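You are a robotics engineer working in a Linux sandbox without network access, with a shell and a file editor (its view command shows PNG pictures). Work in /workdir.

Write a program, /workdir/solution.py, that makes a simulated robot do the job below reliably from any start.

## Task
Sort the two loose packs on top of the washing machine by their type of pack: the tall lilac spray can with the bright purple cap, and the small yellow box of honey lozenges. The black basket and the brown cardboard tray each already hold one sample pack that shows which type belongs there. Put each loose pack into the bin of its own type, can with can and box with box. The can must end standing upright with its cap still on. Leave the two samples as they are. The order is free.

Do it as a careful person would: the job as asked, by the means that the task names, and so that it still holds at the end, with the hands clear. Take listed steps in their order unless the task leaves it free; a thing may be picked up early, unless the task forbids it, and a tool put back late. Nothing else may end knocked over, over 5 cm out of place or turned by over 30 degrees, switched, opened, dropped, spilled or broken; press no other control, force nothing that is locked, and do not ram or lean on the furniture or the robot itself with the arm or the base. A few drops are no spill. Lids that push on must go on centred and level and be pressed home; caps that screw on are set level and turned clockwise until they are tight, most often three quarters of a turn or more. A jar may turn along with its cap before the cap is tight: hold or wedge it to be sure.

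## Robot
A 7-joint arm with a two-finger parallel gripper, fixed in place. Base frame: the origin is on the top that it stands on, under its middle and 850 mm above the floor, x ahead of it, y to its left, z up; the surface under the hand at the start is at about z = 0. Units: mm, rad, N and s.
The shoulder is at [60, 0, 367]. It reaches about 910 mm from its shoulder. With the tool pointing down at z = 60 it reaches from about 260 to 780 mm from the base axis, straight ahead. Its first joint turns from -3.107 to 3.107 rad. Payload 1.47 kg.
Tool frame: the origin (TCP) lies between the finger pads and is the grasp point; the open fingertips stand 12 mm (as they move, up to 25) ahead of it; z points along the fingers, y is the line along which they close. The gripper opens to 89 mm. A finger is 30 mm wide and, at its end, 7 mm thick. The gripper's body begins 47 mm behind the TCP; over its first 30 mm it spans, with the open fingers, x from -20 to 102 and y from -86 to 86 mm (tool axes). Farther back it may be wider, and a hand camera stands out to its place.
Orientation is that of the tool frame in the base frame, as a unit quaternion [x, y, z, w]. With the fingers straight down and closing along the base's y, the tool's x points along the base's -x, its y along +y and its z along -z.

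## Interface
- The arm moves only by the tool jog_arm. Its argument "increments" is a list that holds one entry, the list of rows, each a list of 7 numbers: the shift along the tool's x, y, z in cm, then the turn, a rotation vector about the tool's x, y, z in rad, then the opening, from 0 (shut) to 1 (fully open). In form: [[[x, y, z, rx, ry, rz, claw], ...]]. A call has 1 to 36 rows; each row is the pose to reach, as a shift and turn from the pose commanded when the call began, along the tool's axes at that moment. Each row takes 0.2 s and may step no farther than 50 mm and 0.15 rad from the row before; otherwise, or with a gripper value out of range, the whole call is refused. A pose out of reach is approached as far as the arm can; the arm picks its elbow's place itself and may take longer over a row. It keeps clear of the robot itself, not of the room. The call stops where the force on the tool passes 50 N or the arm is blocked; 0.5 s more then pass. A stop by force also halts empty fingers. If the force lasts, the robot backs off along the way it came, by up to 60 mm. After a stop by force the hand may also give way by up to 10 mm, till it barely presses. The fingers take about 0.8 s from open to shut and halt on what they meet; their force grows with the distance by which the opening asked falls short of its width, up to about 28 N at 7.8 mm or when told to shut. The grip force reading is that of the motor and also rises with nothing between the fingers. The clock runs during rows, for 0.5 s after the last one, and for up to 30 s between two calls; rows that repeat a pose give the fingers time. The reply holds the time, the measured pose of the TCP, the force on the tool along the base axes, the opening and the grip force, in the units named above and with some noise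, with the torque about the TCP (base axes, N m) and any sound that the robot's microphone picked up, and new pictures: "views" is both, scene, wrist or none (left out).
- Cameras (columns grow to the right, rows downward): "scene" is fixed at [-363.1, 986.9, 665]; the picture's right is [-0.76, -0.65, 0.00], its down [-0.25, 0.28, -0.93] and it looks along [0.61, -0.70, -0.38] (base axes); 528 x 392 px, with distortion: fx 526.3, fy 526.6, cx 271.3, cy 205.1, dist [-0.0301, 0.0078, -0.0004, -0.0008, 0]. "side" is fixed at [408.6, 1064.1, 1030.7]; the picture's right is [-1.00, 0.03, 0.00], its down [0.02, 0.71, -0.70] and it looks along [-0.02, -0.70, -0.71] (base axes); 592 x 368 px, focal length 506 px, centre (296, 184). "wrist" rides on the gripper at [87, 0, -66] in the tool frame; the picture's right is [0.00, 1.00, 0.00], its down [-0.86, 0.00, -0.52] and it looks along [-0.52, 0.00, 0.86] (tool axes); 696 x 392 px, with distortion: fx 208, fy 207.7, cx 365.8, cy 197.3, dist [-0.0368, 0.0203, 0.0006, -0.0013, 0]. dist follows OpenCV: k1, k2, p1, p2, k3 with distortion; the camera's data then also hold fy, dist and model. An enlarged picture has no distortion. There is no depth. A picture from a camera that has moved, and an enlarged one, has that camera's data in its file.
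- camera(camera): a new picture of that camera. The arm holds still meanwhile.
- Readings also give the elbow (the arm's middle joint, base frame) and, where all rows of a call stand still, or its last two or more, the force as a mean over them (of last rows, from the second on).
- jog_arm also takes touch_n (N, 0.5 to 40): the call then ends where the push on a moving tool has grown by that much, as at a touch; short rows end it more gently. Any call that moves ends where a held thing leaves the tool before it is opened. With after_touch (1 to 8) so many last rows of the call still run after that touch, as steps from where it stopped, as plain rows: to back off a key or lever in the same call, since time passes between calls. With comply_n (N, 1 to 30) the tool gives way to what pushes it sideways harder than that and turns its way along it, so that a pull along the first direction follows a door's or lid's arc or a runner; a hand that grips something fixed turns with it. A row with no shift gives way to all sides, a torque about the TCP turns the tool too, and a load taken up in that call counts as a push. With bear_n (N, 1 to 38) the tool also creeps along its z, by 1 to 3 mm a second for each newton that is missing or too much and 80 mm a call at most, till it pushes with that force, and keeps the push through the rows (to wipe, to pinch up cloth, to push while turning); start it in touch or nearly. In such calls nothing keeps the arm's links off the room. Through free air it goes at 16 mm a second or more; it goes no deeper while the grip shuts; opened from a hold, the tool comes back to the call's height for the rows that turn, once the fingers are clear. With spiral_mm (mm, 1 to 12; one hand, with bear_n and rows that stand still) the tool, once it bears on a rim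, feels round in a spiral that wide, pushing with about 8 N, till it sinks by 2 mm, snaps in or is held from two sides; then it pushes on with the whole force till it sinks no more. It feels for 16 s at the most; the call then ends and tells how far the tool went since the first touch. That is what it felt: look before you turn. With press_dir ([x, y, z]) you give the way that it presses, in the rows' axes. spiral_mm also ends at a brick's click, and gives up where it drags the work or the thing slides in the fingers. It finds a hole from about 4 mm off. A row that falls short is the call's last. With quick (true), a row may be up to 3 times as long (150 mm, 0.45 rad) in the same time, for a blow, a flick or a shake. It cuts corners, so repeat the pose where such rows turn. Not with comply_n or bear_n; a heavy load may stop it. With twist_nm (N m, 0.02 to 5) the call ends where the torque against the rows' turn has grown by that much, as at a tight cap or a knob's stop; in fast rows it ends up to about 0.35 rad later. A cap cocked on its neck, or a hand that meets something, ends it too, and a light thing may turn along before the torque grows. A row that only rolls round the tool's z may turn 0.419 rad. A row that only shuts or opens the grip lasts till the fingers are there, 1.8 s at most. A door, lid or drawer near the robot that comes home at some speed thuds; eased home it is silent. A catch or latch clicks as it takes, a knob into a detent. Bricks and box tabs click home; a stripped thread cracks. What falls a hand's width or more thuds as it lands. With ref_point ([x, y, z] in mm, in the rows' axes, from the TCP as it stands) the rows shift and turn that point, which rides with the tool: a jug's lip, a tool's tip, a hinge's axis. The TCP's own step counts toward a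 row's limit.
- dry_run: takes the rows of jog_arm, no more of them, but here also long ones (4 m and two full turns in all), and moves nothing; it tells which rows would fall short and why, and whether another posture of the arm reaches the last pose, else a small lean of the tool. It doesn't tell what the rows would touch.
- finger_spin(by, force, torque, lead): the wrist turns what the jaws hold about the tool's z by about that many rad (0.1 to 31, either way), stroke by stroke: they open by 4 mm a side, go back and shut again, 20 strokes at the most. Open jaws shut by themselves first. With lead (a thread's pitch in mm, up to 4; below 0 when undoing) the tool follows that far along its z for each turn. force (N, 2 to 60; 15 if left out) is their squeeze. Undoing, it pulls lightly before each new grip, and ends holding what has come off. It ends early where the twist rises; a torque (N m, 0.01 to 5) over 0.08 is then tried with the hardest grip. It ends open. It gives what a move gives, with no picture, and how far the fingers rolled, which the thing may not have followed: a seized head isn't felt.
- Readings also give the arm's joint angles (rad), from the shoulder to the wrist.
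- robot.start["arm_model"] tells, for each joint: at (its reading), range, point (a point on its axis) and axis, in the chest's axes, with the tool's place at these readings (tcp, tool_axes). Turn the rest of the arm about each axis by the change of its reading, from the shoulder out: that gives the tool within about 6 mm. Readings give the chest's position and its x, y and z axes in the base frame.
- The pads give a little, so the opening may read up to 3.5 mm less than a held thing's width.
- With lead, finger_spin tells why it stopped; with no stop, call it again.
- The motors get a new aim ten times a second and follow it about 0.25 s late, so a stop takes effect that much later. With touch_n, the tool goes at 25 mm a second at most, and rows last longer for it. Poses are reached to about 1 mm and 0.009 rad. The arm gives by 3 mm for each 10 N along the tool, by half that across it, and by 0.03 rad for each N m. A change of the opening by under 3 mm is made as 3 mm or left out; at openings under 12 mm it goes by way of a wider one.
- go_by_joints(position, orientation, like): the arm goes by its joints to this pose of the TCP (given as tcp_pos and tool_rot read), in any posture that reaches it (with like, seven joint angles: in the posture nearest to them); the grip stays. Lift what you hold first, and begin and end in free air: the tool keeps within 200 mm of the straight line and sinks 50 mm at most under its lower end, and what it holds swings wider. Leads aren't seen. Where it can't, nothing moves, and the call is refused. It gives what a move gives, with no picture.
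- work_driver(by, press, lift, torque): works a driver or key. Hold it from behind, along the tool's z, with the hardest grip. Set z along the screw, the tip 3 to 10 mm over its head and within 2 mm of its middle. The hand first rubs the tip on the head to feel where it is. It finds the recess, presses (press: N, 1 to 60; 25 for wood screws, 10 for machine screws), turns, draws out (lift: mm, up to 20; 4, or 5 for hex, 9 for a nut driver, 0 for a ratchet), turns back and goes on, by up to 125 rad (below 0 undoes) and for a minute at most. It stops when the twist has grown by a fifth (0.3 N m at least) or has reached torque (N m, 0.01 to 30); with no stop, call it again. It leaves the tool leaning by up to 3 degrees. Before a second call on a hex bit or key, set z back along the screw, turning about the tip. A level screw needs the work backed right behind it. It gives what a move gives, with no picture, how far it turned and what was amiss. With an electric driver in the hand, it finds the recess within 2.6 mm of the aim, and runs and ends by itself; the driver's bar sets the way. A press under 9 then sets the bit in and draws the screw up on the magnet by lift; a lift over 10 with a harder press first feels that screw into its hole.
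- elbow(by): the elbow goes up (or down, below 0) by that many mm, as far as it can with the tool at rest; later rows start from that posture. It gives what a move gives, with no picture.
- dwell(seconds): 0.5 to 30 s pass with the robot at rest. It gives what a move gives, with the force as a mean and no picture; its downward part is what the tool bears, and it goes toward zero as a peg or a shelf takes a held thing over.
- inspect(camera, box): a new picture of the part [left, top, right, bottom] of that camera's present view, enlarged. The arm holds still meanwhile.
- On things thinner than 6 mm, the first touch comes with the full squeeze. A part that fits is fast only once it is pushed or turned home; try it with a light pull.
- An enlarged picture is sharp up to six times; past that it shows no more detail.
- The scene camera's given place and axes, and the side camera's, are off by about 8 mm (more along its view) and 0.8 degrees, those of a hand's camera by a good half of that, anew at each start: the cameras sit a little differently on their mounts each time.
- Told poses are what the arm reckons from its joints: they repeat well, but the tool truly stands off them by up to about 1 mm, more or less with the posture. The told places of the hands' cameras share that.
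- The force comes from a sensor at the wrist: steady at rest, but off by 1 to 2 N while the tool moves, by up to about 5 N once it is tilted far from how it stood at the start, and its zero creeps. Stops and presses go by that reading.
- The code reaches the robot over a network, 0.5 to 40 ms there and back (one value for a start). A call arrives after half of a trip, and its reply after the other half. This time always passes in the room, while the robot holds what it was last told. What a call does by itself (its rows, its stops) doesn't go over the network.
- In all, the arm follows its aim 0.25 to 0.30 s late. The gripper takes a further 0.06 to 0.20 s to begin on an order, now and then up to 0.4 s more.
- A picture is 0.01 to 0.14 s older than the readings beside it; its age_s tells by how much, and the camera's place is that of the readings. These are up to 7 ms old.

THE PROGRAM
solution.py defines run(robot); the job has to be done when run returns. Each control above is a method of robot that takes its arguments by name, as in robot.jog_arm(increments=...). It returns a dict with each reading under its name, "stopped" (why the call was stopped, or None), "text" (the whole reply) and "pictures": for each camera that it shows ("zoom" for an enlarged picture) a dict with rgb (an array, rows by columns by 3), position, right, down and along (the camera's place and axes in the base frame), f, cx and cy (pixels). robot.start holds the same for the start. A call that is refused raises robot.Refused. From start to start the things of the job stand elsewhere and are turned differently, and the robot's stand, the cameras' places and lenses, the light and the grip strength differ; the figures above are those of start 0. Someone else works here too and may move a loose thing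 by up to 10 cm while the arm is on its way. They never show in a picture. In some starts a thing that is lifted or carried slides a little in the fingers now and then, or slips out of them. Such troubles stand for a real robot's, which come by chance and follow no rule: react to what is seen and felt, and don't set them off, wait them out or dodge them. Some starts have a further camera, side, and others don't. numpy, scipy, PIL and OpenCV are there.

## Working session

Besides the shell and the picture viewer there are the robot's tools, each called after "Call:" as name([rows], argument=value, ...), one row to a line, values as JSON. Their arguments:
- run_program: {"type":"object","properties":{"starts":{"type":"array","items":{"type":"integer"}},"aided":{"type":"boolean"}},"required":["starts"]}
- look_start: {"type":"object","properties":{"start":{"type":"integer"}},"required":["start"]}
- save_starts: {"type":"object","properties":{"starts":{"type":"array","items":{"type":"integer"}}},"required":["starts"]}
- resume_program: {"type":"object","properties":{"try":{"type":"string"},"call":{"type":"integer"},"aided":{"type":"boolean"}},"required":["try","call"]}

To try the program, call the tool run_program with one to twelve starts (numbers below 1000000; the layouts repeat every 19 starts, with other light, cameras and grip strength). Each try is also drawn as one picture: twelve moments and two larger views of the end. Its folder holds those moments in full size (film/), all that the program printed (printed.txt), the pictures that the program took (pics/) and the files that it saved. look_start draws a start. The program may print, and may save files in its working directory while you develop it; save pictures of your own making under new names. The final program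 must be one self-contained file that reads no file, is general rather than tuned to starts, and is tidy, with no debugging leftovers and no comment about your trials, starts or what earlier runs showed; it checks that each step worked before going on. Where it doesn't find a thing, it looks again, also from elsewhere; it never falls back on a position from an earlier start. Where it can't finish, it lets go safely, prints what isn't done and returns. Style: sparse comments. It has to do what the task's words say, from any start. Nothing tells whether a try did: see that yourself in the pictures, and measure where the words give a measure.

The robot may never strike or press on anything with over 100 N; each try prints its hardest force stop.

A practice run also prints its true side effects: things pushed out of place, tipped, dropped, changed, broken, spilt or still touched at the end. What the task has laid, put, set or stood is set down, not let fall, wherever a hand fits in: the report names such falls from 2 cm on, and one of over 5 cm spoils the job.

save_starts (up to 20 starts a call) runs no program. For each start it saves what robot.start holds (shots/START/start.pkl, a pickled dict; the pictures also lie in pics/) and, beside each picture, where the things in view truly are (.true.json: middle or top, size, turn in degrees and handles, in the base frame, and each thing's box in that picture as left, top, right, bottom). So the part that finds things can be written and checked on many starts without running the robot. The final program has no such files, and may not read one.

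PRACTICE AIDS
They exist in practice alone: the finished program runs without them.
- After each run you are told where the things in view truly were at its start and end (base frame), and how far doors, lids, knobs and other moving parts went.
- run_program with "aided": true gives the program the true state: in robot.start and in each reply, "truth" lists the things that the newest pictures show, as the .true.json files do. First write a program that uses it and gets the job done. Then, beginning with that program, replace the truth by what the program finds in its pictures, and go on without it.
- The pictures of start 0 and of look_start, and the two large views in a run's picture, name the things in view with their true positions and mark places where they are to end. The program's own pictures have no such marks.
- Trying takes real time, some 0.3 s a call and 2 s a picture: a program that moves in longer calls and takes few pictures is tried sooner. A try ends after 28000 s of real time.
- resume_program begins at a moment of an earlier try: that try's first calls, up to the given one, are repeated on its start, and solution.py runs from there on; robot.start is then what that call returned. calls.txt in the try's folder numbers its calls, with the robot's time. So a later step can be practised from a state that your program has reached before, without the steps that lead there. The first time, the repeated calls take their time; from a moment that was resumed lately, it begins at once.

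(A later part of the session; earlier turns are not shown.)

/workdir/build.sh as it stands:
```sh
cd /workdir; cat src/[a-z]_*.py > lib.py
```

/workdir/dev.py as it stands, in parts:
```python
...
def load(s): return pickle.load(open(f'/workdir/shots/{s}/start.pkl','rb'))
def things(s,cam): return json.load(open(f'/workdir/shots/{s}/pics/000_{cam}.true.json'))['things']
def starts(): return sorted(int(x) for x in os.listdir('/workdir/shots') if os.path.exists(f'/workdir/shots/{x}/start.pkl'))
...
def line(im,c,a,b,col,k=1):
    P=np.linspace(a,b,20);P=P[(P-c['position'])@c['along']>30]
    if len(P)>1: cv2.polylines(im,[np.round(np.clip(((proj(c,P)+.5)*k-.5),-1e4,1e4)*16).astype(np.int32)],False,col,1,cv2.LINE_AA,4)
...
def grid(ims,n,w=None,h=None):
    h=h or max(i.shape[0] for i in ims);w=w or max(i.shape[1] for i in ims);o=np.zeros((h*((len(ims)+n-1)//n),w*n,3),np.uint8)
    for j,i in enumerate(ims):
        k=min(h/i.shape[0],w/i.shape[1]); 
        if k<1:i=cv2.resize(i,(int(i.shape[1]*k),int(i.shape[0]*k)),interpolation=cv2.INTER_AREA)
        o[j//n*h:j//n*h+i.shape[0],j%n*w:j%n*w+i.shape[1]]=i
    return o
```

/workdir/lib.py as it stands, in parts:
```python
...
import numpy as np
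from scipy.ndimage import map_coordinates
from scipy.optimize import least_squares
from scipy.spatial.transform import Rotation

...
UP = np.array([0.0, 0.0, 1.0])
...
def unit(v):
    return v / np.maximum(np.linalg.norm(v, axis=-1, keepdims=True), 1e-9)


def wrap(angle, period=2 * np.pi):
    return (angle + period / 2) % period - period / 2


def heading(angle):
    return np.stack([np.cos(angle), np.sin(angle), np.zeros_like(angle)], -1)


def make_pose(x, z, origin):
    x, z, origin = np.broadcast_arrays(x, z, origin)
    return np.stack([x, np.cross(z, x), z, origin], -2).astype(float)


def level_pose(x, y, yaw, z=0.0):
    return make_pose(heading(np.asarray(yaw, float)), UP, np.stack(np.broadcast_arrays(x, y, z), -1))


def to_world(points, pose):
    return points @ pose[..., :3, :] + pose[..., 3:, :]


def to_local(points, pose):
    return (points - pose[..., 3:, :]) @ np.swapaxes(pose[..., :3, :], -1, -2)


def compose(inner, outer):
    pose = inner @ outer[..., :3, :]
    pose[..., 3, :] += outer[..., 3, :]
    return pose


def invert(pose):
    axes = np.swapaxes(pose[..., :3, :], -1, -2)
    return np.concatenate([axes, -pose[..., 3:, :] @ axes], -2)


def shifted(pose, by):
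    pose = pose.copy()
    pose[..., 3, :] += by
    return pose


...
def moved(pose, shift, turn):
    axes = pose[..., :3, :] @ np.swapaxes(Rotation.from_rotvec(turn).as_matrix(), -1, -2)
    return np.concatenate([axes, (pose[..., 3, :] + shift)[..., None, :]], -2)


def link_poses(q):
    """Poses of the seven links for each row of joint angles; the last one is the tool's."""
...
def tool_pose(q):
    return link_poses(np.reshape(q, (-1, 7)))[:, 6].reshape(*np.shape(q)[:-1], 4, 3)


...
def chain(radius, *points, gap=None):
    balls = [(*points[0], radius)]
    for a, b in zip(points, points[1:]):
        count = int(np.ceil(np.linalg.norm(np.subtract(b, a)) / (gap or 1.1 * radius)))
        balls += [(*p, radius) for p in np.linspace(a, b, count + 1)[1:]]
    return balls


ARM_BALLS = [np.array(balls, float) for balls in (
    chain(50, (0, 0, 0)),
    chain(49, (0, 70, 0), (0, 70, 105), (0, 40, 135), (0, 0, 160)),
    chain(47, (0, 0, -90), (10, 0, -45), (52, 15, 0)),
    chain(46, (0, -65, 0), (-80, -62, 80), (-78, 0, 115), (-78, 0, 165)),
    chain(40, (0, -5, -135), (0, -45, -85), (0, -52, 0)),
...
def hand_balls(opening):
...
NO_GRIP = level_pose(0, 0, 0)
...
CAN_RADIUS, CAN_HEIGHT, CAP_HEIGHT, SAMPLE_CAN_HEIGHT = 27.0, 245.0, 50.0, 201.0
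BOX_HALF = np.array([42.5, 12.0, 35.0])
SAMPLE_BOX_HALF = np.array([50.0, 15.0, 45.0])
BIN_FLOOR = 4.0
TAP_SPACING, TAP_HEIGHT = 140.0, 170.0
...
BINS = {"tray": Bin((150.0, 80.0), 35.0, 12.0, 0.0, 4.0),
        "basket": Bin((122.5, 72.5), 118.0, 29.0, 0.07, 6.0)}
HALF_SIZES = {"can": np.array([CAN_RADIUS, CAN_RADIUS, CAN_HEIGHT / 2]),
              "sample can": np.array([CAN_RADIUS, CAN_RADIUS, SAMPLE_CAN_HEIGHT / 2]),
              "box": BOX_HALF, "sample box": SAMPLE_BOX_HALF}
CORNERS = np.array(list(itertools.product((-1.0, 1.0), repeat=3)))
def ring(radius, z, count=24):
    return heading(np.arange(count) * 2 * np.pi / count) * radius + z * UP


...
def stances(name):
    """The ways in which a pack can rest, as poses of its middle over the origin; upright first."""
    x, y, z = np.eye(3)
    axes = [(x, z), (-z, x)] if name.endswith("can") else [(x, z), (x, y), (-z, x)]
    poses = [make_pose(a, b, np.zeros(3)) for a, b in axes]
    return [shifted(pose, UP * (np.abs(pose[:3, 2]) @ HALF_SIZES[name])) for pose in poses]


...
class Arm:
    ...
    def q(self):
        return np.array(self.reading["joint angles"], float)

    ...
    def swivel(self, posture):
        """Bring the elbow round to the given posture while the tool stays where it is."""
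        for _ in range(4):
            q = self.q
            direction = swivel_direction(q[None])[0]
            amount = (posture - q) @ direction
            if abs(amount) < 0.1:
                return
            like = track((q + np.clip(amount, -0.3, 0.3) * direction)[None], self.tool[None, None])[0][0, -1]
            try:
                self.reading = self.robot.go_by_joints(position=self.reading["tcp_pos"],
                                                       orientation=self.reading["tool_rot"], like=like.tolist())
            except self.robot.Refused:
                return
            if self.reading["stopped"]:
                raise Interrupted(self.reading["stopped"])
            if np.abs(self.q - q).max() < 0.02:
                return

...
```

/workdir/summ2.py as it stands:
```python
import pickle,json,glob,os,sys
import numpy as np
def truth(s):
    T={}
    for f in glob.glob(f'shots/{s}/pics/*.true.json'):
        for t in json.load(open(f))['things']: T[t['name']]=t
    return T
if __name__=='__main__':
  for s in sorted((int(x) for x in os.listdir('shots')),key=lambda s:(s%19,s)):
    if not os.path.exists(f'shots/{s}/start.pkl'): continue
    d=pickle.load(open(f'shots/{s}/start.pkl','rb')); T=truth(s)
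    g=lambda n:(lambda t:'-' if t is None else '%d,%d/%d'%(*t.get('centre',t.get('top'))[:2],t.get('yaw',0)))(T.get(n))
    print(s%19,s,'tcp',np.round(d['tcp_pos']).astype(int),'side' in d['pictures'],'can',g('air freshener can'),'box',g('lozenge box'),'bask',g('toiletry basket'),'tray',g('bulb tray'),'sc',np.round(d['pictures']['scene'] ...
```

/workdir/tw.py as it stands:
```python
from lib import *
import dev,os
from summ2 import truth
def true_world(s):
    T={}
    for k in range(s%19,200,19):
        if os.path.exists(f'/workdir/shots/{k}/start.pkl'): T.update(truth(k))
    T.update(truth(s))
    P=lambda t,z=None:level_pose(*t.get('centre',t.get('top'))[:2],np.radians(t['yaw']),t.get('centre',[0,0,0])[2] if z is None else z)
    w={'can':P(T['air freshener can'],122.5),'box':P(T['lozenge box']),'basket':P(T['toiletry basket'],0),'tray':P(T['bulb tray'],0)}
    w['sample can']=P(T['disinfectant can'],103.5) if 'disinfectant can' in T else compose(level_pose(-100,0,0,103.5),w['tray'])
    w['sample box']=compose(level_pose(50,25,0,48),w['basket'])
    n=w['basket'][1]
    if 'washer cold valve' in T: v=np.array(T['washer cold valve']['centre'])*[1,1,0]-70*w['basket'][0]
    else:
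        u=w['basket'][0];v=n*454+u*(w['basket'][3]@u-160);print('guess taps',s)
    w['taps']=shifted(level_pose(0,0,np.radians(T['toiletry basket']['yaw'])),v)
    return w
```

View /workdir/m1.png

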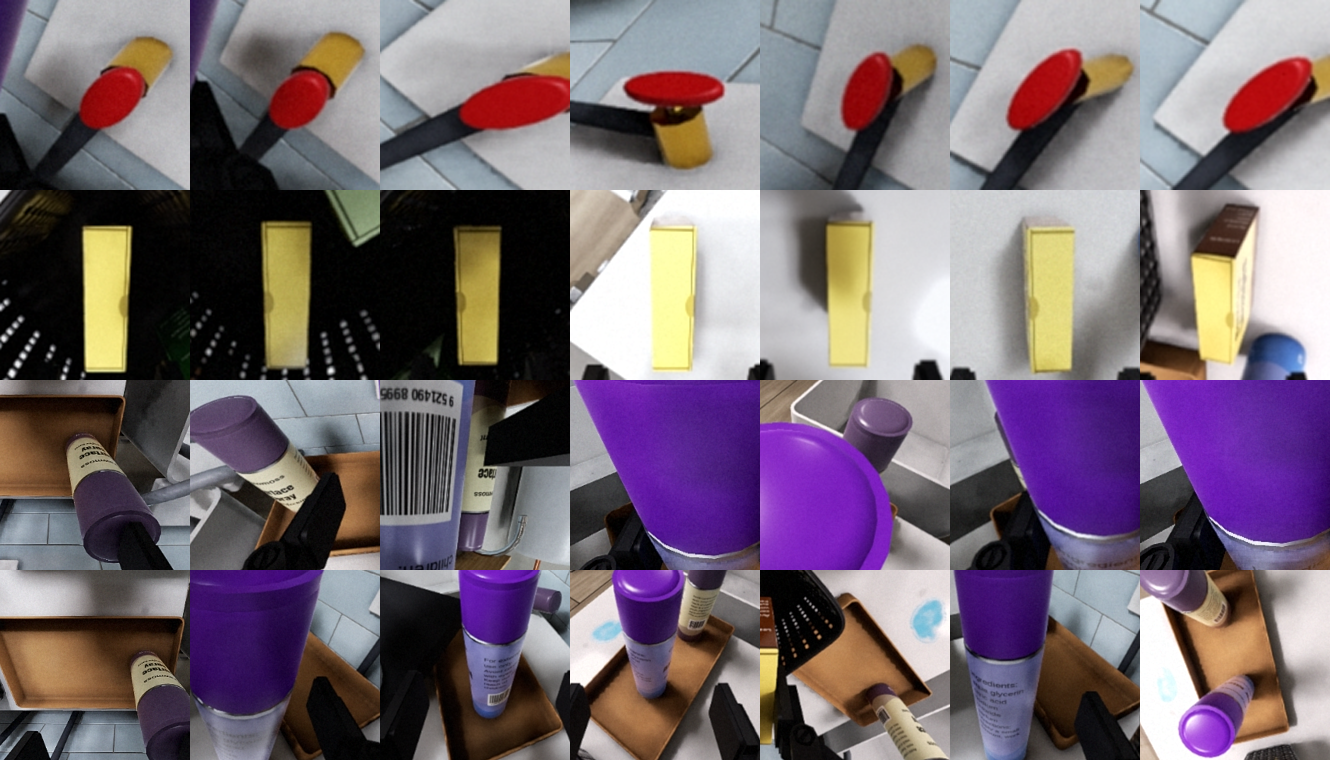

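```bash
cd /workdir && export OMP_NUM_THREADS=1 OPENBLAS_NUM_THREADS=1 && python - <<'E'
s=open('src/a_arm.py').read()
s=s.replace("from scipy.ndimage import map_coordinates\nfrom scipy.optimize import least_squares\n","from scipy.spatial import ConvexHull\n")
open('src/a_arm.py','w').write(s)
E
cat > src/c_sight.py <<'E'

# ---------------------------------------------------------------- pictures

# Soft limits (none, full, full, none) of hue in degrees, of saturation and of brightness.
ANY = (-2, -1, 2, 3)
COLOURS = {"purple": ((252, 260, 284, 294), (0.45, 0.6, 2, 3), (0.08, 0.15, 2, 3)),
           "lilac": ((208, 216, 252, 260), (0.1, 0.17, 0.85, 0.95), (0.13, 0.22, 2, 3)),
           "yellow": ((35, 42, 62, 69), (0.2, 0.33, 2, 3), (0.2, 0.32, 2, 3)),
           "brown": ((-5, 5, 24, 30), (0.28, 0.42, 2, 3), (0.05, 0.1, 0.55, 0.7)),
           "plum": ((255, 264, 300, 318), (0.12, 0.2, 0.5, 0.62), (0.08, 0.15, 0.7, 0.85)),
           "cream": ((32, 40, 64, 74), (0.07, 0.12, 0.3, 0.42), (0.25, 0.4, 2, 3)),
           "green": ((66, 78, 125, 145), (0.05, 0.1, 2, 3), (0.12, 0.22, 2, 3)),
           "orange": ((10, 17, 34, 40), (0.33, 0.46, 2, 3), (0.06, 0.13, 2, 3)),
           "black": ((-200, -190, 190, 200), ANY, (-2, -1, 0.17, 0.32)),
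           "red": ((-22, -12, 8, 14), (0.45, 0.65, 2, 3), (0.2, 0.33, 2, 3)),
           "blue": ((208, 216, 234, 242), (0.45, 0.65, 2, 3), (0.2, 0.33, 2, 3))}
COARSE = 4


def colour_masks(rgb):
    _, saturation, value = cv2.split(cv2.cvtColor(cv2.blur(rgb, (5, 5)), cv2.COLOR_RGB2HSV))
    grey = rgb[(saturation < 0.09) & (value > 0.5) & (value < 0.97)]
    if len(grey) > 2000:
        rgb = rgb / np.median(grey / grey.mean(1, keepdims=True), 0)
    hue, saturation, value = cv2.split(cv2.cvtColor(cv2.GaussianBlur(rgb, (0, 0), 0.7), cv2.COLOR_RGB2HSV))
    masks = {}
    for colour, limits in COLOURS.items():
        middle = np.mean(limits[0])
        channels = middle + wrap(hue - middle, 360), saturation, value
        masks[colour] = np.prod([np.interp(*pair, (0, 1, 1, 0)) for pair in zip(channels, limits)], 0, np.float32)
    masks["carton"] = np.maximum(masks["yellow"], masks["brown"])
    return masks


def sample(image, pixels):
    """Interpolated values at rows of pixel positions."""
    return cv2.remap(image, pixels.astype(np.float32), None, cv2.INTER_LINEAR, borderMode=cv2.BORDER_REPLICATE)


class Part:
    """A convex piece of one colour, with points along its edges."""

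    def __init__(self, vertices, colour, spacing, bare_axis=None):
        hull = ConvexHull(vertices)
        planes, face = np.unique(hull.equations.round(4) + 0.0, axis=0, return_inverse=True)
        self.colour, self.normals, self.offsets = colour, planes[:, :3], -planes[:, 3]
        self.painted = np.ones(len(planes), bool) if bare_axis is None else np.abs(planes[:, bare_axis]) < 0.5
        self.middle, self.size = vertices.mean(0), np.sort(np.ptp(vertices, axis=0))[1]
        face, marks = face.ravel(), []
        for a, corner in np.ndindex(len(face), 3):
            left, right = face[a], face[hull.neighbors[a, corner]]
            if left < right:
                start, end = vertices[np.delete(hull.simplices[a], corner)]
                count = int(np.linalg.norm(end - start) / spacing) + 1
                step = (end - start) / count
                sense = np.sign(step @ np.cross(planes[left, :3], planes[right, :3]))
                marks += [(start + (k + 0.5) * step, sense * step, left, right) for k in range(count)]
        self.points, self.steps, self.left, self.right = map(np.array, zip(*marks))

    def outline(self, poses):
        """Where its colour ends, for poses in a camera's frame: pose index, points and steps along the edge."""
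        lit = ((invert(poses)[:, 3] @ self.normals.T > self.offsets) & self.painted).astype(np.int8)
        sense = lit[:, self.left] - lit[:, self.right]
        which, mark = np.nonzero(sense)
        points = (self.points @ poses[:, :3])[which, mark] + poses[which, 3]
        return which, points, (self.steps @ poses[:, :3])[which, mark] * sense[which, mark, None]

    def depth(self, pose, rays, hollow=False):
        """How far ahead each of a camera's rays meets it."""
        room = self.offsets - self.normals @ invert(pose)[3]
        slope = rays @ (self.normals @ pose[:3]).T + 1e-9
        entries = np.where(slope < 0, room / slope, -np.inf)
        near, far = entries.max(-1), np.where(slope > 0, room / slope, np.inf).min(-1)
        through_top = hollow & (entries[..., np.argmax(self.normals[:, 2])] == near)
        return np.where((near < far) & (near > 0), np.where(through_top, far, near), np.inf)


def lathe(*profile):
    return np.concatenate([ring(radius, z, 20) for radius, z in profile])


def bin_part(name, colour):
    b, angles = BINS[name], np.radians(np.add.outer([0, 90, 180, 270], [0, 30, 60, 90]))
    centres = np.array([(1, 1, 0), (-1, 1, 0), (-1, -1, 0), (1, -1, 0)]) * (np.append(b.half, 0) - b.corner)
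    levels = [centres[:, None] + heading(angles) * (b.corner - b.taper * (b.height - z)) + z * UP for z in (0, b.height)]
    return Part(np.reshape(levels, (-1, 3)), colour, 24)


def knob_part(x, colour):
    oval = ring(1, 0, 12)[:, [0, 2, 1]] * (11, 0, 25) + (x, 0, TAP_HEIGHT)
    return Part(np.concatenate([oval + (0, y, 0) for y in (-4, 4)]), colour, 20)


def can_parts(height, cap_colour, colour, foot):
    top, neck = height / 2, height / 2 - CAP_HEIGHT
    return [Part(lathe((CAN_RADIUS, neck), (CAN_RADIUS, top - 5), (18, top)), cap_colour, 12),
            Part(lathe((CAN_RADIUS, foot - top), (CAN_RADIUS, neck)), colour, 20, bare_axis=2)]


SHAPES = {"basket": [bin_part("basket", "black")],
          "tray": [bin_part("tray", "orange")],
          "can": can_parts(CAN_HEIGHT, "purple", "lilac", 0),
          "box": [Part(CORNERS * BOX_HALF, "yellow", 8, bare_axis=0), Part(CORNERS * BOX_HALF, "carton", 12)],
          "sample can": can_parts(SAMPLE_CAN_HEIGHT, "plum", "cream", 30),
          "sample box": [Part(CORNERS * SAMPLE_BOX_HALF, "green", 8)],
          "taps": [knob_part(-TAP_SPACING / 2, "red"), knob_part(TAP_SPACING / 2, "blue")]}
PLATE_PART = Part(CORNERS * (141, 170, 50) + (0, 32, 50), "black", 1000)
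FIXED_BALLS = np.array(chain(36, (-105, 160, 100), (-105, 160, 1200), gap=30) + chain(56, (60, 0, 130), (60, 0, 340)))


@dataclass
class Outline:
    """Points on a part's edge as one camera sees them."""
    which: np.ndarray
    points: np.ndarray
    pixels: np.ndarray
    outward: np.ndarray
    share: np.ndarray
    visible: np.ndarray


class View:
    """One picture without distortion, with its colour masks."""

    def __init__(self, camera, picture):
        self.camera, self.f, self.centre = camera, picture["f"], np.array([picture["cx"], picture["cy"]])
        self.told = self.pose = np.array([picture[key] for key in ("right", "down", "along", "position")], float)
        rgb = np.asarray(picture["rgb"], np.float32) / 255
        self.size = np.array(rgb.shape[1::-1])
        lens, ideal = (np.array([[self.f, 0, self.centre[0]], [0, fy, self.centre[1]], [0, 0, 1]])
                       for fy in (picture.get("fy", self.f), self.f))
        source = cv2.initUndistortRectifyMap(lens, np.array(picture.get("dist", np.zeros(5)), float), None, ideal,
                                             rgb.shape[1::-1], cv2.CV_32FC2)[0]
        self.rgb = sample(rgb, source)
        self.masks = colour_masks(self.rgb)
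        self.blank = ((source < 3) | (source > self.size - 4)).any(-1)[COARSE // 2::COARSE, COARSE // 2::COARSE]
        self.rays = self.ray((np.moveaxis(np.indices(self.blank.shape)[::-1], 0, -1) + 0.5) * COARSE)
        self.robot, self.things = None, {}

    def ray(self, pixels):
        return np.concatenate([(pixels - self.centre) / self.f, np.ones_like(pixels[..., :1], float)], -1)

    def seen_from(self, poses):
        return compose(poses, invert(self.pose))

    def add_robot(self, q, opening):
        links, balls = link_poses(q[None])[0], ARM_BALLS + [hand_balls(opening)]
        centres = np.concatenate([FIXED_BALLS[:, :3]] + [to_world(b[:, :3], link) for b, link in zip(balls, links)])
        centres, radii = to_local(centres, self.pose), np.concatenate([FIXED_BALLS, *balls])[:, 3]
        ahead = centres[:, 2] > radii
        rays, centres, radii = unit(self.rays), centres[ahead], radii[ahead]
        along = rays @ centres.T
        met = along ** 2 > (centres ** 2).sum(1) - radii ** 2
        depth = np.where(met, along, np.inf).min(-1, initial=np.inf) * rays[..., 2]
        self.robot = np.where(self.blank, 0, np.minimum(depth, PLATE_PART.depth(self.seen_from(NO_GRIP), self.rays)))

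    def add_thing(self, name, pose):
        self.things[name] = np.min([part.depth(self.seen_from(pose), self.rays, name in BINS) for part in SHAPES[name]], 0)

    def cover(self, name):
        """Depth of whatever may hide the named thing; the robot's black parts hide the basket at any depth."""
        robot = np.where(np.isfinite(self.robot), 0, np.inf) if name == "basket" else self.robot
        depth = np.min([robot] + [depth for other, depth in self.things.items() if other != name], 0)
        return cv2.erode(np.minimum(depth, 1e5).astype(np.float32), np.ones((2, 2)))

    def outline(self, part, poses, cover):
        which, points, steps = part.outline(self.seen_from(poses))
        z = np.maximum(points[:, 2:], 1)
        pixels = self.centre + self.f * points[:, :2] / z
        plane = np.cross(unit(points), steps)
        length = np.linalg.norm(plane, axis=1)
        cell = np.clip(pixels // COARSE, 0, np.array(cover.shape[::-1]) - 1).astype(int)
        visible = (z[:, 0] > 20) & (z[:, 0] < cover[cell[:, 1], cell[:, 0]] + 6)
        visible &= ((pixels > 3) & (pixels < self.size - 4)).all(1)
        share = length / np.bincount(which, length + 1e-9)[which]
        return Outline(which, points, pixels, unit(plane[:, :2]), share, visible)

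    def agreement(self, name, poses, cover, tolerance):
        """For each pose, the share of the thing's outline that the colours bear out, and the share in view."""
        borne, shown = np.zeros((2, len(poses)))
        for part in SHAPES[name]:
            edge = self.outline(part, poses, cover)
            i = np.flatnonzero(edge.visible)
            reach = np.clip(tolerance * part.size * self.f / edge.points[i, 2], 2, 60)
            offsets = np.maximum(reach[:, None] * (0.3, 1), 1.2)[..., None] * edge.outward[i, None]
            spots = np.rint(edge.pixels[i, None] + [-offsets, offsets]).astype(int).clip(0, self.size - 1)
            inside, outside = self.masks[part.colour][spots[..., 1], spots[..., 0]]
            fit = (inside * (1 - 0.8 * outside)).mean(1)
            borne += np.bincount(edge.which[i], edge.share[i] * fit, len(poses))
            shown += np.bincount(edge.which[i], edge.share[i], len(poses))
        return np.array([borne, shown]) / len(SHAPES[name])

    def edges(self, part, pose, cover, reach):
        """Edges found near a part's outline: its points, their pixels' gradients, and the edges' offsets."""
        edge = self.outline(part, pose[None], cover)
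        points, pixels, outward = (x[edge.visible] for x in (edge.points, edge.pixels, edge.outward))
        if not len(points):
            return points, points, np.zeros(0)
        scale = self.f / points[:, 2:]
        reach = reach * (1 + 0.7 * scale)
        stride, steps = np.maximum(reach / 12, 0.7), np.arange(-20, 21)
        lines = pixels[:, None] + (stride * steps)[..., None] * outward[:, None]
        colour, rgb = np.cumsum(sample(self.masks[part.colour], lines), 1), sample(self.rgb, lines)
        contrast = (colour[:, 6:-7] - colour[:, 1:-12] - colour[:, 13:] + colour[:, 8:-5]) / 5
        change = np.linalg.norm(rgb[:, 2:] - rgb[:, :-2], axis=-1)
        nearness = np.exp(-(stride * steps[7:-6] / reach) ** 2)
        rows, best = np.arange(len(points)), np.argmax(contrast * np.sqrt(change[:, 6:-5]) * nearness, 1)
        around = best[:, None] + np.arange(5, 10)
        weight = np.take_along_axis(change, around - 1, 1) ** 3 + 1e-9
        offset = (weight * steps[around]).sum(1) / weight.sum(1) * stride[:, 0]
        found = (contrast[rows, best] > 0.35) & (np.abs(offset) < 1.5 * reach[:, 0])
        gradient = scale * np.column_stack([outward, -(outward * points[:, :2]).sum(1) / points[:, 2]])
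        return points[found], gradient[found], offset[found]


# ---------------------------------------------------------------- where the things are

CAMERA_DOUBT = {"wrist": (3.0,) * 3 + (0.006,) * 3, "scene": (8.0,) * 3 + (0.01,) * 3, "side": (8.0,) * 3 + (0.01,) * 3}
RESTING_DOUBT = np.array([25, 25, 1, 0.004, 0.004, 0.25])
LOOSE_DOUBT = np.array([10, 10, 6, 0.12, 0.12, 0.12])
SLIDING_DOUBT = np.array([5, 0.3, 5, 0.005, 0.08, 0.005])
DRIFT = np.array([0.7, 0.7, 0.1, 0.0005, 0.0005, 0.006])
SLOT = {name: slice(6 * k, 6 * k + 6) for k, name in enumerate([*CAMERA_DOUBT, *SHAPES])}


def inside(name, pose, points, margin=0.0):
    """Whether points lie over the floor of a bin."""
    return (np.abs(to_local(points, pose)[..., :2]) < np.subtract(BINS[name].half, margin)).all(-1)


class Scene:
    """Estimates of the things' poses and of the cameras' mounting errors, filtered over all looks.

    A held pack's pose is kept in the tool's frame.
    """

    def __init__(self, rng):
        self.rng, self.held, self.tool = rng, None, NO_GRIP
        self.poses, self.covariance = {}, np.eye(6 * len(SLOT))
        self.trust, self.missed = dict.fromkeys(SHAPES, 0.0), set()
        for camera, doubt in CAMERA_DOUBT.items():
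            self.assume(camera, NO_GRIP, doubt)

    def assume(self, name, pose, doubt):
        self.poses[name] = pose
        self.covariance[SLOT[name]] = self.covariance[:, SLOT[name]] = 0
        self.loosen(name, doubt)

    def loosen(self, name, doubt):
        self.covariance[SLOT[name], SLOT[name]] += np.diag(np.square(doubt))

    def parent(self, name):
        return self.tool if name == self.held else NO_GRIP

    @property
    def world(self):
        return {name: compose(self.poses[name], self.parent(name)) for name in SHAPES if name in self.poses}

    def take(self, pack, tool):
        self.held, self.tool = pack, tool
        grip = compose(self.poses[pack], invert(tool))
        self.assume(pack, shifted(grip, (0, -grip[3, 1], 0)), (3, 0.7, 3, 0.03, 0.05, 0.03))

    def let_go(self, tool):
        self.assume(self.held, compose(self.poses[self.held], tool), LOOSE_DOUBT)
        self.held = None

    def update(self, pictures, q, opening):
        self.tool, views = tool_pose(q), [View(*item) for item in pictures.items() if item[0] in CAMERA_DOUBT]
        self.aim(views)
        for view in views:
            view.add_robot(q, opening)
            for name, pose in self.world.items():
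                view.add_thing(name, pose)
        for name in SHAPES:
            if name in self.poses:
                self.loosen(name, SLIDING_DOUBT if name == self.held else DRIFT)
            self.search(name, views)
        self.refine(views)
        for name, pose in self.world.items():
            borne, shown = np.array([v.agreement(name, pose[None], v.cover(name), 0.15)[:, 0] for v in views]).T
            self.trust[name] = max(self.trust[name], (borne - 0.35 * shown).sum())
            if (borne > np.maximum(0.4 * shown, 0.1)).any():
                self.missed.discard(name)
            elif shown.sum() > 0.5:
                self.missed.add(name)
        return views

    def aim(self, views):
        for view in views:
            view.pose = compose(self.poses[view.camera], view.told)

    def seeds(self, name, views, count):
        """Places on the table, as x, y and yaw, with ways to rest, that put a part behind a pixel of its colour."""
        ways = np.array(stances(name) if name in HALF_SIZES else [NO_GRIP])
        spots, kinds = [np.zeros((0, 3))], [np.zeros(0, int)]
        for view, part in itertools.product(views, SHAPES[name]):
            blobs = cv2.connectedComponents((view.masks[part.colour] > 0.6).astype(np.uint8))[1]
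            rows, columns = np.nonzero(blobs)
            if len(rows) < 8:
                continue
            weight = np.bincount(blobs[rows, columns])[blobs[rows, columns]] ** -0.4
            drawn = self.rng.choice(len(rows), count, p=weight / weight.sum())
            rays = view.ray(np.column_stack([columns[drawn], rows[drawn]])) @ view.pose[:3]
            kind, yaw = self.rng.integers(-2, len(ways), size=count).clip(0), self.rng.uniform(-np.pi, np.pi, count)
            if name == "taps" and "basket" in self.poses:
                yaw = np.arctan2(*self.poses["basket"][0, 1::-1]) + np.pi * (yaw > 0) + self.rng.normal(0, 0.05, count)
            marks = part.points[self.rng.integers(len(part.points), size=count)]
            marks = part.middle + (marks - part.middle) * self.rng.uniform(0, 1, (count, 1))
            marks = to_world(marks[:, None], compose(ways[kind], level_pose(0, 0, yaw)))[:, 0]
            distance = (marks[:, 2] - view.pose[3, 2]) / np.minimum(rays[:, 2], -1e-3)
            places = view.pose[3] + distance[:, None] * rays - marks
            usable = (distance > 0) & self.plausible(name, places)
            spots.append(np.column_stack([places[:, :2], yaw])[usable])
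            kinds.append(kind[usable])
        return np.concatenate(spots), ways[np.concatenate(kinds)]

    def plausible(self, name, places):
        usable = np.hypot(places[:, 0], places[:, 1]) < 1200
        if name.startswith("sample"):
            usable &= np.any([inside(b, self.poses[b], places, -120) for b in BINS if b in self.poses], 0)
        return usable

    def rested(self, name, spots, ways):
        floor = np.zeros(len(spots))
        if name in HALF_SIZES:
            for b in set(BINS) & set(self.poses):
                floor[inside(b, self.poses[b], spots * (1, 1, 0))] = BIN_FLOOR
        return compose(ways, level_pose(*spots.T, floor))

    def search(self, name, views):
        """Look for a pose that explains the pictures clearly better than the present estimate."""
        covers, known = [view.cover(name) for view in views], self.poses.get(name)

        def score(poses, tolerance):
            poses = compose(poses, self.parent(name))
            borne, shown = sum(v.agreement(name, poses, cover, tolerance) for v, cover in zip(views, covers))
            return borne - 0.35 * shown

        if name == self.held:
            plane = make_pose(UP, np.array([0.0, 1.0, 0.0]), known[3])
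            spots = self.rng.normal(size=(600, 3)) * (8, 8, 0.1)
            ways, size = np.array([compose(known, invert(plane))] * 600), 0.4

            def place(spots, ways):
                return compose(ways, compose(level_pose(*spots.T), plane))
        else:
            spots, ways = self.seeds(name, views, 1500 // len(SHAPES[name]))
            size = 2.0 if name in BINS else 1.0

            def place(spots, ways):
                return self.rested(name, spots, ways)
        if not len(spots):
            return
        for keep, tolerance, jitter in ((100, 0.3, 1.0), (50, 0.3, 0.6), (25, 0.2, 0.3), (10, 0.15, 0.15), (1, 0.15, 0)):
            best = np.argsort(-score(place(spots, ways), tolerance))[:keep].repeat(max(500 // keep, 1))
            spread_by = np.array([12 * size, 12 * size, 0.25 if name in HALF_SIZES else 0.1]) * jitter
            spots, ways = spots[best] + self.rng.normal(size=(len(best), 3)) * spread_by, ways[best]
        found = place(spots[:1], ways[:1])
        new = score(found, 0.15)[0]
        if known is None:
            accept = new > 0.1
        else:
            old = score(known[None], 0.15)[0]
            far = np.linalg.norm(found[0, 3] - known[3]) > 130 and old > -0.08 and name not in self.missed
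            accept = new > max(old + 0.2, 0.1, far * self.trust[name])
        if accept:
            if name == self.held:
                self.poses[name] = found[0]
            else:
                self.assume(name, found[0], RESTING_DOUBT)
                self.trust[name] = 0.0
            for view in views:
                view.add_thing(name, self.world[name])

    def refine(self, views):
        """An iterated Kalman update from the edges in the pictures."""
        prior, information = dict(self.poses), np.linalg.inv(self.covariance)
        covers = {(view, name): view.cover(name) for view in views for name in self.world}
        change = np.zeros(len(information))
        for reach in (10, 8, 6, 4, 3, 2.5, 2, 2):
            hessian, gradient, world = information.copy(), information @ change, self.world
            for (view, name), cover in covers.items():
                found = [view.edges(part, world[name], cover, reach) for part in SHAPES[name]]
                points, slope, offset = (np.concatenate(x) for x in zip(*found))
                if len(offset) < 5:
                    continue
                rows = np.zeros((len(offset), len(change)))
                to_parent = compose(view.pose, invert(self.parent(name)))
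                lever, push = to_world(points, to_parent) - self.poses[name][3], slope @ to_parent[:3]
                rows[:, SLOT[name]] = np.hstack([push, np.cross(lever, push)])
                rows[:, SLOT[view.camera]] = -np.hstack([slope, np.cross(points, slope)])
                noise = np.hypot(0.7, 0.6 * view.f / points[:, 2]) * max(reach / 3, 1)
                weight = min(1, 15 / len(offset)) / noise ** 2 / (1 + (offset / (1.5 * noise)) ** 2)
                hessian += rows.T @ (weight[:, None] * rows)
                gradient -= rows.T @ (weight * offset)
            change -= np.linalg.solve(hessian, gradient)
            self.poses = {name: moved(pose, *change[SLOT[name]].reshape(2, 3)) for name, pose in prior.items()}
            self.aim(views)
        self.covariance = np.linalg.inv(hessian)
E
bash build.sh
cat > vis.py <<'E'
from lib import *
import dev
COL={'can':(0,255,0),'box':(255,0,0),'sample can':(0,255,255),'sample box':(255,0,255),'tray':(255,255,0),'basket':(0,200,255),'taps':(0,255,0)}
def overlay(v,world,k=1,txt=''):
    im=cv2.resize((v.rgb[...,::-1]*255).clip(0,255).astype(np.uint8),None,fx=k,fy=k,interpolation=cv2.INTER_CUBIC)
    for n,p in world.items():
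        for part in SHAPES[n]:
            e=v.outline(part,p[None],v.cover(n))
            for px,o,s in zip(e.pixels,e.outward,e.visible):
                if np.abs(px).max()<2000 and s:
                    a=(px+.5)*k-.5;t=np.array([-o[1],o[0]])*2
                    cv2.line(im,tuple(np.rint((a-t)*16).astype(int)),tuple(np.rint((a+t)*16).astype(int)),COL[n],1,cv2.LINE_AA,4)
    cv2.putText(im,txt,(5,20),0,.7,(0,0,255),2)
    return im
def errors(W,T):
    o={}
    for n in SHAPES:
        if n not in W:o[n]=None;continue
        d=W[n][3]-T[n][3];a=np.degrees(wrap(np.arctan2(*W[n][0,1::-1])-np.arctan2(*T[n][0,1::-1]),2*np.pi if n=='taps' else np.pi))
        o[n]=(np.hypot(*d[:2]),d[2],np.degrees(np.arccos(min(1,W[n][2,2]))) if n.endswith('can') else a)
    return o
def fmt(o): return ' '.join('%s:%s'%(n[:1]+n[-2:],'   --      ' if e is None else '%4.0f%3.0f%4.0f'%e) for n,e in o.items())
E
cat > st.py <<'E'
from vis import *
from tw import true_world
import sys,time
S=[int(x) for x in sys.argv[1:]] or dev.starts();ims=[]
for s in S:
    st=dev.load(s);sc=Scene(np.random.default_rng(0));t=time.time()
    P={k:v for k,v in st['pictures'].items() if k!='side' or __import__('os').environ.get('SIDE')}
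    V=sc.update(P,np.array(st['joint angles']),st['grip_width'])
    print('%2d %.1fs'%(s,time.time()-t),fmt(errors(sc.world,true_world(s))),' '.join('%.1f'%sc.trust[n] for n in SHAPES))
    if len(S)<7:ims+=[overlay(v,sc.world,1,str(s)) for v in V]
if ims:cv2.imwrite('m1.png',dev.grid(ims,2))
E
python st.py 0 1 3
```

```text
 0 1.7s bet:  14  0  -1 tay:   9  0  -0 can:   5  0   0 box:   7  0   0 san:   6  1   0 sox:  12  1  -0 tps:  19 -0   4 0.9 0.7 0.9 0.9 0.5 0.5 0.3
 1 1.8s bet:   2  4   0 tay:   4  0  -0 can:   4 -0   0 box:   6 -0  12 san:   8  1   0 sox:   6  3  56 tps:   7 -0   0 0.9 0.8 0.8 0.3 0.7 0.6 0.6
 3 1.6s bet:  12  1   1 tay:  11 -0   1 can:   7 -0   0 box:   7  1   0 san:  20  1   0 sox:   6  3  84 tps:   --       0.9 0.6 1.0 0.8 0.4 0.4 0.0
```

```bash
cd /workdir && export OMP_NUM_THREADS=1 OPENBLAS_NUM_THREADS=1 && python st.py
```

```text
 0 1.7s bet:  14  0  -1 tay:   9  0  -0 can:   5  0   0 box:   7  0   0 san:   6  1   0 sox:  12  1  -0 tps:  19 -0   4 0.9 0.7 0.9 0.9 0.5 0.5 0.3
 1 1.7s bet:   2  4   0 tay:   4  0  -0 can:   4 -0   0 box:   6 -0  12 san:   8  1   0 sox:   6  3  56 tps:   7 -0   0 0.9 0.8 0.8 0.3 0.7 0.6 0.6
 3 1.7s bet:  12  1   1 tay:  11 -0   1 can:   7 -0   0 box:   7  1   0 san:  20  1   0 sox:   6  3  84 tps:   --       0.9 0.6 1.0 0.8 0.4 0.4 0.0
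 4 1.6s bet:  11  0  -1 tay:  12 -0  -0 can:   8 -0   0 box:   6 -1  -1 san:  10  1   0 sox:   8  1  -0 tps:  10  0   0 0.7 0.8 0.8 0.9 0.6 0.4 0.3
 5 1.7s bet:  14  1  -0 tay:  12  0  -0 can:   8 -0   0 box:   6  1  -1 san:  11  0   0 sox:   5  4  37 tps:  21  0  -5 0.6 0.7 0.9 0.8 0.5 0.2 0.4
 6 0.9s bet: 692 -0   6 tay:   --       can:   --       box:   --       san:   --       sox:   --       tps:   --       0.1 0.0 0.0 0.0 0.0 0.0 0.0
 7 1.8s bet:  14  1   0 tay:  10  1  -1 can:   4 -0   0 box:   7  0  -0 san:   9  0   0 sox:   8  4  23 tps:  12  0  -2 0.9 0.9 0.8 0.7 0.6 0.3 0.3
 8 1.9s bet:  13  1   3 tay:  10  1   0 can:  12  0   0 box:  12  0   1 san:   7  1   0 sox:  24  4  76 tps:  16 -0   1 0.5 0.6 0.5 0.4 0.7 0.2 0.4
 9 1.8s bet:   6  1   1 tay:   3  0   0 can:   2  1   0 box:   2 -1  -2 san:   0  1   0 sox:   3  0   0 tps:   5 -0   1 0.7 0.5 0.9 0.8 0.6 0.5 0.2
10 1.5s bet:   6  1  -0 tay:   7 -0   1 can:   7 -0   0 box:   5 -1  -0 san:  12  1   0 sox:   4  1   0 tps:   --       0.9 0.4 0.5 1.0 0.1 0.7 0.0
11 1.7s bet:  13  0  -0 tay:  12  1   0 can:   7  0   0 box:   7 -0  -0 san:  11 -0   0 sox:   9  2  -1 tps:  31 -1  -6 0.8 0.8 1.0 1.0 0.6 0.4 0.3
12 1.6s bet:   7  0   0 tay:   6 -1  -0 can:   4 -0   0 box:   3 -0   1 san:  10  1   0 sox:   4  1  -1 tps:   8 -0   1 0.8 0.4 1.0 0.9 0.4 0.5 0.4
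13 1.8s bet:   8  0   0 tay:   6 -0   0 can:   2  0   0 box:   1 -0  -0 san:   7  1   0 sox:   5  2  -0 tps:   5 -0   0 0.8 0.8 0.8 1.0 0.5 0.6 0.2
guess taps 14
14 1.7s bet:   6  0   0 tay:   7  0  -0 can:   4  1   0 box:   3  0  -1 san:   6 -0   0 sox:   3  1   0 tps:   7 -0  -3 0.7 0.8 0.6 0.7 0.6 0.6 0.5
15 1.7s bet:  10 -0  -2 tay:   7 -0  -0 can:   4  0   0 box:   3 -0  -1 san:  11  1   0 sox:   8  2  27 tps:  14 -0   8 0.7 0.9 0.8 0.9 0.5 0.2 0.5
16 1.8s bet:   5  1   1 tay:   4 -0   0 can:   3 -1   0 box:   3  0  -0 san:   3  0   0 sox:   5  1   0 tps:   --       0.8 0.8 0.8 0.5 0.7 0.6 0.0
17 1.6s bet:   8  0   2 tay:   3  1   0 can:   4  0   0 box:   8 -0   1 san:  26 -4   0 sox:   7  2   0 tps: 144 -1 178 0.7 0.5 0.5 0.3 0.2 0.6 0.1
18 1.5s bet:   2  1   0 tay:   5 -0   0 can:   7  0   0 box:   7 -0   1 san: 153-77  90 sox:   4  0   1 tps: 152 -0 168 0.8 0.2 0.5 0.3 0.0 0.8 0.1
19 1.6s bet:   7 -2   1 tay:   9 -1  -1 can:  10 -1   0 box:  28  3   5 san:  13  1   0 sox:  11  1 -17 tps:  26  0  -1 0.8 0.6 0.7 0.6 0.3 0.2 0.2
20 1.5s bet:  13  2  -0 tay:   9  0   0 can:   7 -1   0 box:   5  1   0 san:   --       sox:   3  4 -34 tps:  52 -0   5 0.7 0.6 0.7 0.9 0.0 0.3 0.4
22 1.7s bet:  17  1  -2 tay:  17  1  -0 can:   8  1   0 box:   7  7  86 san:  38 -0   0 sox:  15 -0  -0 tps:   --       0.7 0.7 0.9 0.3 0.4 0.4 0.0
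23 1.7s bet:   9  2  -1 tay:   9  0  -0 can:   7  0   0 box:   3  1  -1 san:  47 -4   0 sox:   4  4  -4 tps:  17 -0  -0 0.8 0.8 0.7 0.8 0.3 0.5 0.1
24 1.8s bet:   4  2   1 tay:   7  1   0 can:   9  1   0 box:   6  0  -1 san:   6  0   0 sox:  12  3  76 tps:   6 -0   4 0.8 0.9 0.7 0.4 0.6 0.4 0.7
25 1.7s bet:   7  0   1 tay:   0  0   1 can:   2 -0   0 box:   5 -1   1 san:   8  1   0 sox:   5  1   0 tps:  11  0   6 0.9 0.7 0.5 1.0 0.4 0.5 0.5
26 1.6s bet:   4  0   1 tay:   4 -0  -0 can:   7  0   0 box:   6 -1  -1 san:  17  1   0 sox:   3  1   1 tps:  19 -0  -6 0.6 0.7 0.7 0.8 0.4 0.3 0.3
27 1.6s bet:  12  1  -1 tay:   7  1   0 can:   7  0   0 box:   6  1   1 san:  13  1   0 sox:   2  4 -23 tps:   8  0   1 0.6 0.8 0.5 1.1 0.7 0.4 0.3
28 1.7s bet:   6  1  -1 tay:   3  0   0 can:   1  0   0 box:   8 -0  -0 san:   3  0   0 sox:   5  1  -0 tps:   4 -1   1 0.7 0.6 0.6 0.5 0.4 0.4 0.2
29 1.5s bet:  12  1  -0 tay:  12 -0   1 can:  17 -0   0 box:  15 -1   0 san:  13 -3   0 sox:   --       tps:   9  0   0 0.9 0.2 0.5 0.4 0.0 0.0 0.4
30 1.7s bet:   2  3  -0 tay:   3  1   0 can:   2  0   0 box:   7  0  -0 san:   5  0   0 sox:   2  2 -47 tps:  17 -0  -6 0.8 1.1 0.5 0.5 0.5 0.4 0.5
31 1.9s bet:  16 -1   0 tay:   9 -1   0 can:   7  0   0 box:   9  0   1 san:   7  1   0 sox:  13  1   0 tps:  13  1   0 0.9 1.0 0.9 0.8 0.5 0.5 0.2
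32 1.7s bet:   8 -0  -1 tay:   4 -0  -0 can:   5  0   0 box:  50-23 -15 san:   2  1   0 sox:   5  1  -0 tps:   5 -0  -1 0.4 0.7 0.5 0.4 0.5 0.5 0.4
guess taps 33
33 1.8s bet:   9 -1  -2 tay:   8  0  -1 can:   8  0   0 box:   3  1  -0 san:  10  1   0 sox:   4  1  -0 tps:   8 -0   2 0.8 0.9 0.7 0.6 0.3 0.7 0.3
34 1.5s bet:  21  1  -8 tay:  22  1  -0 can:  19 -0   0 box:  19 -1  -1 san:  42  0   0 sox:   --       tps:  93 -1  -9 0.7 0.5 0.6 0.4 0.3 0.0 0.2
35 1.7s bet:  14  1  -1 tay:  13  1   0 can:  10 -0   0 box:  10  1   1 san:  14 -1   0 sox:   5  5  16 tps:  44 -0  -9 0.8 0.8 0.9 0.7 0.5 0.3 0.2
36 1.7s bet:  12  0   2 tay:   4  2   0 can:   6  0   0 box:   8 -0   1 san:   5  1   0 sox:  12  4  -2 tps:   2  0   0 0.6 0.6 0.5 0.4 0.5 0.4 0.6/workdir/lib.py:682: RuntimeWarning: invalid value encountered in divide
  rgb = rgb / np.median(grey / grey.mean(1, keepdims=True), 0)
```

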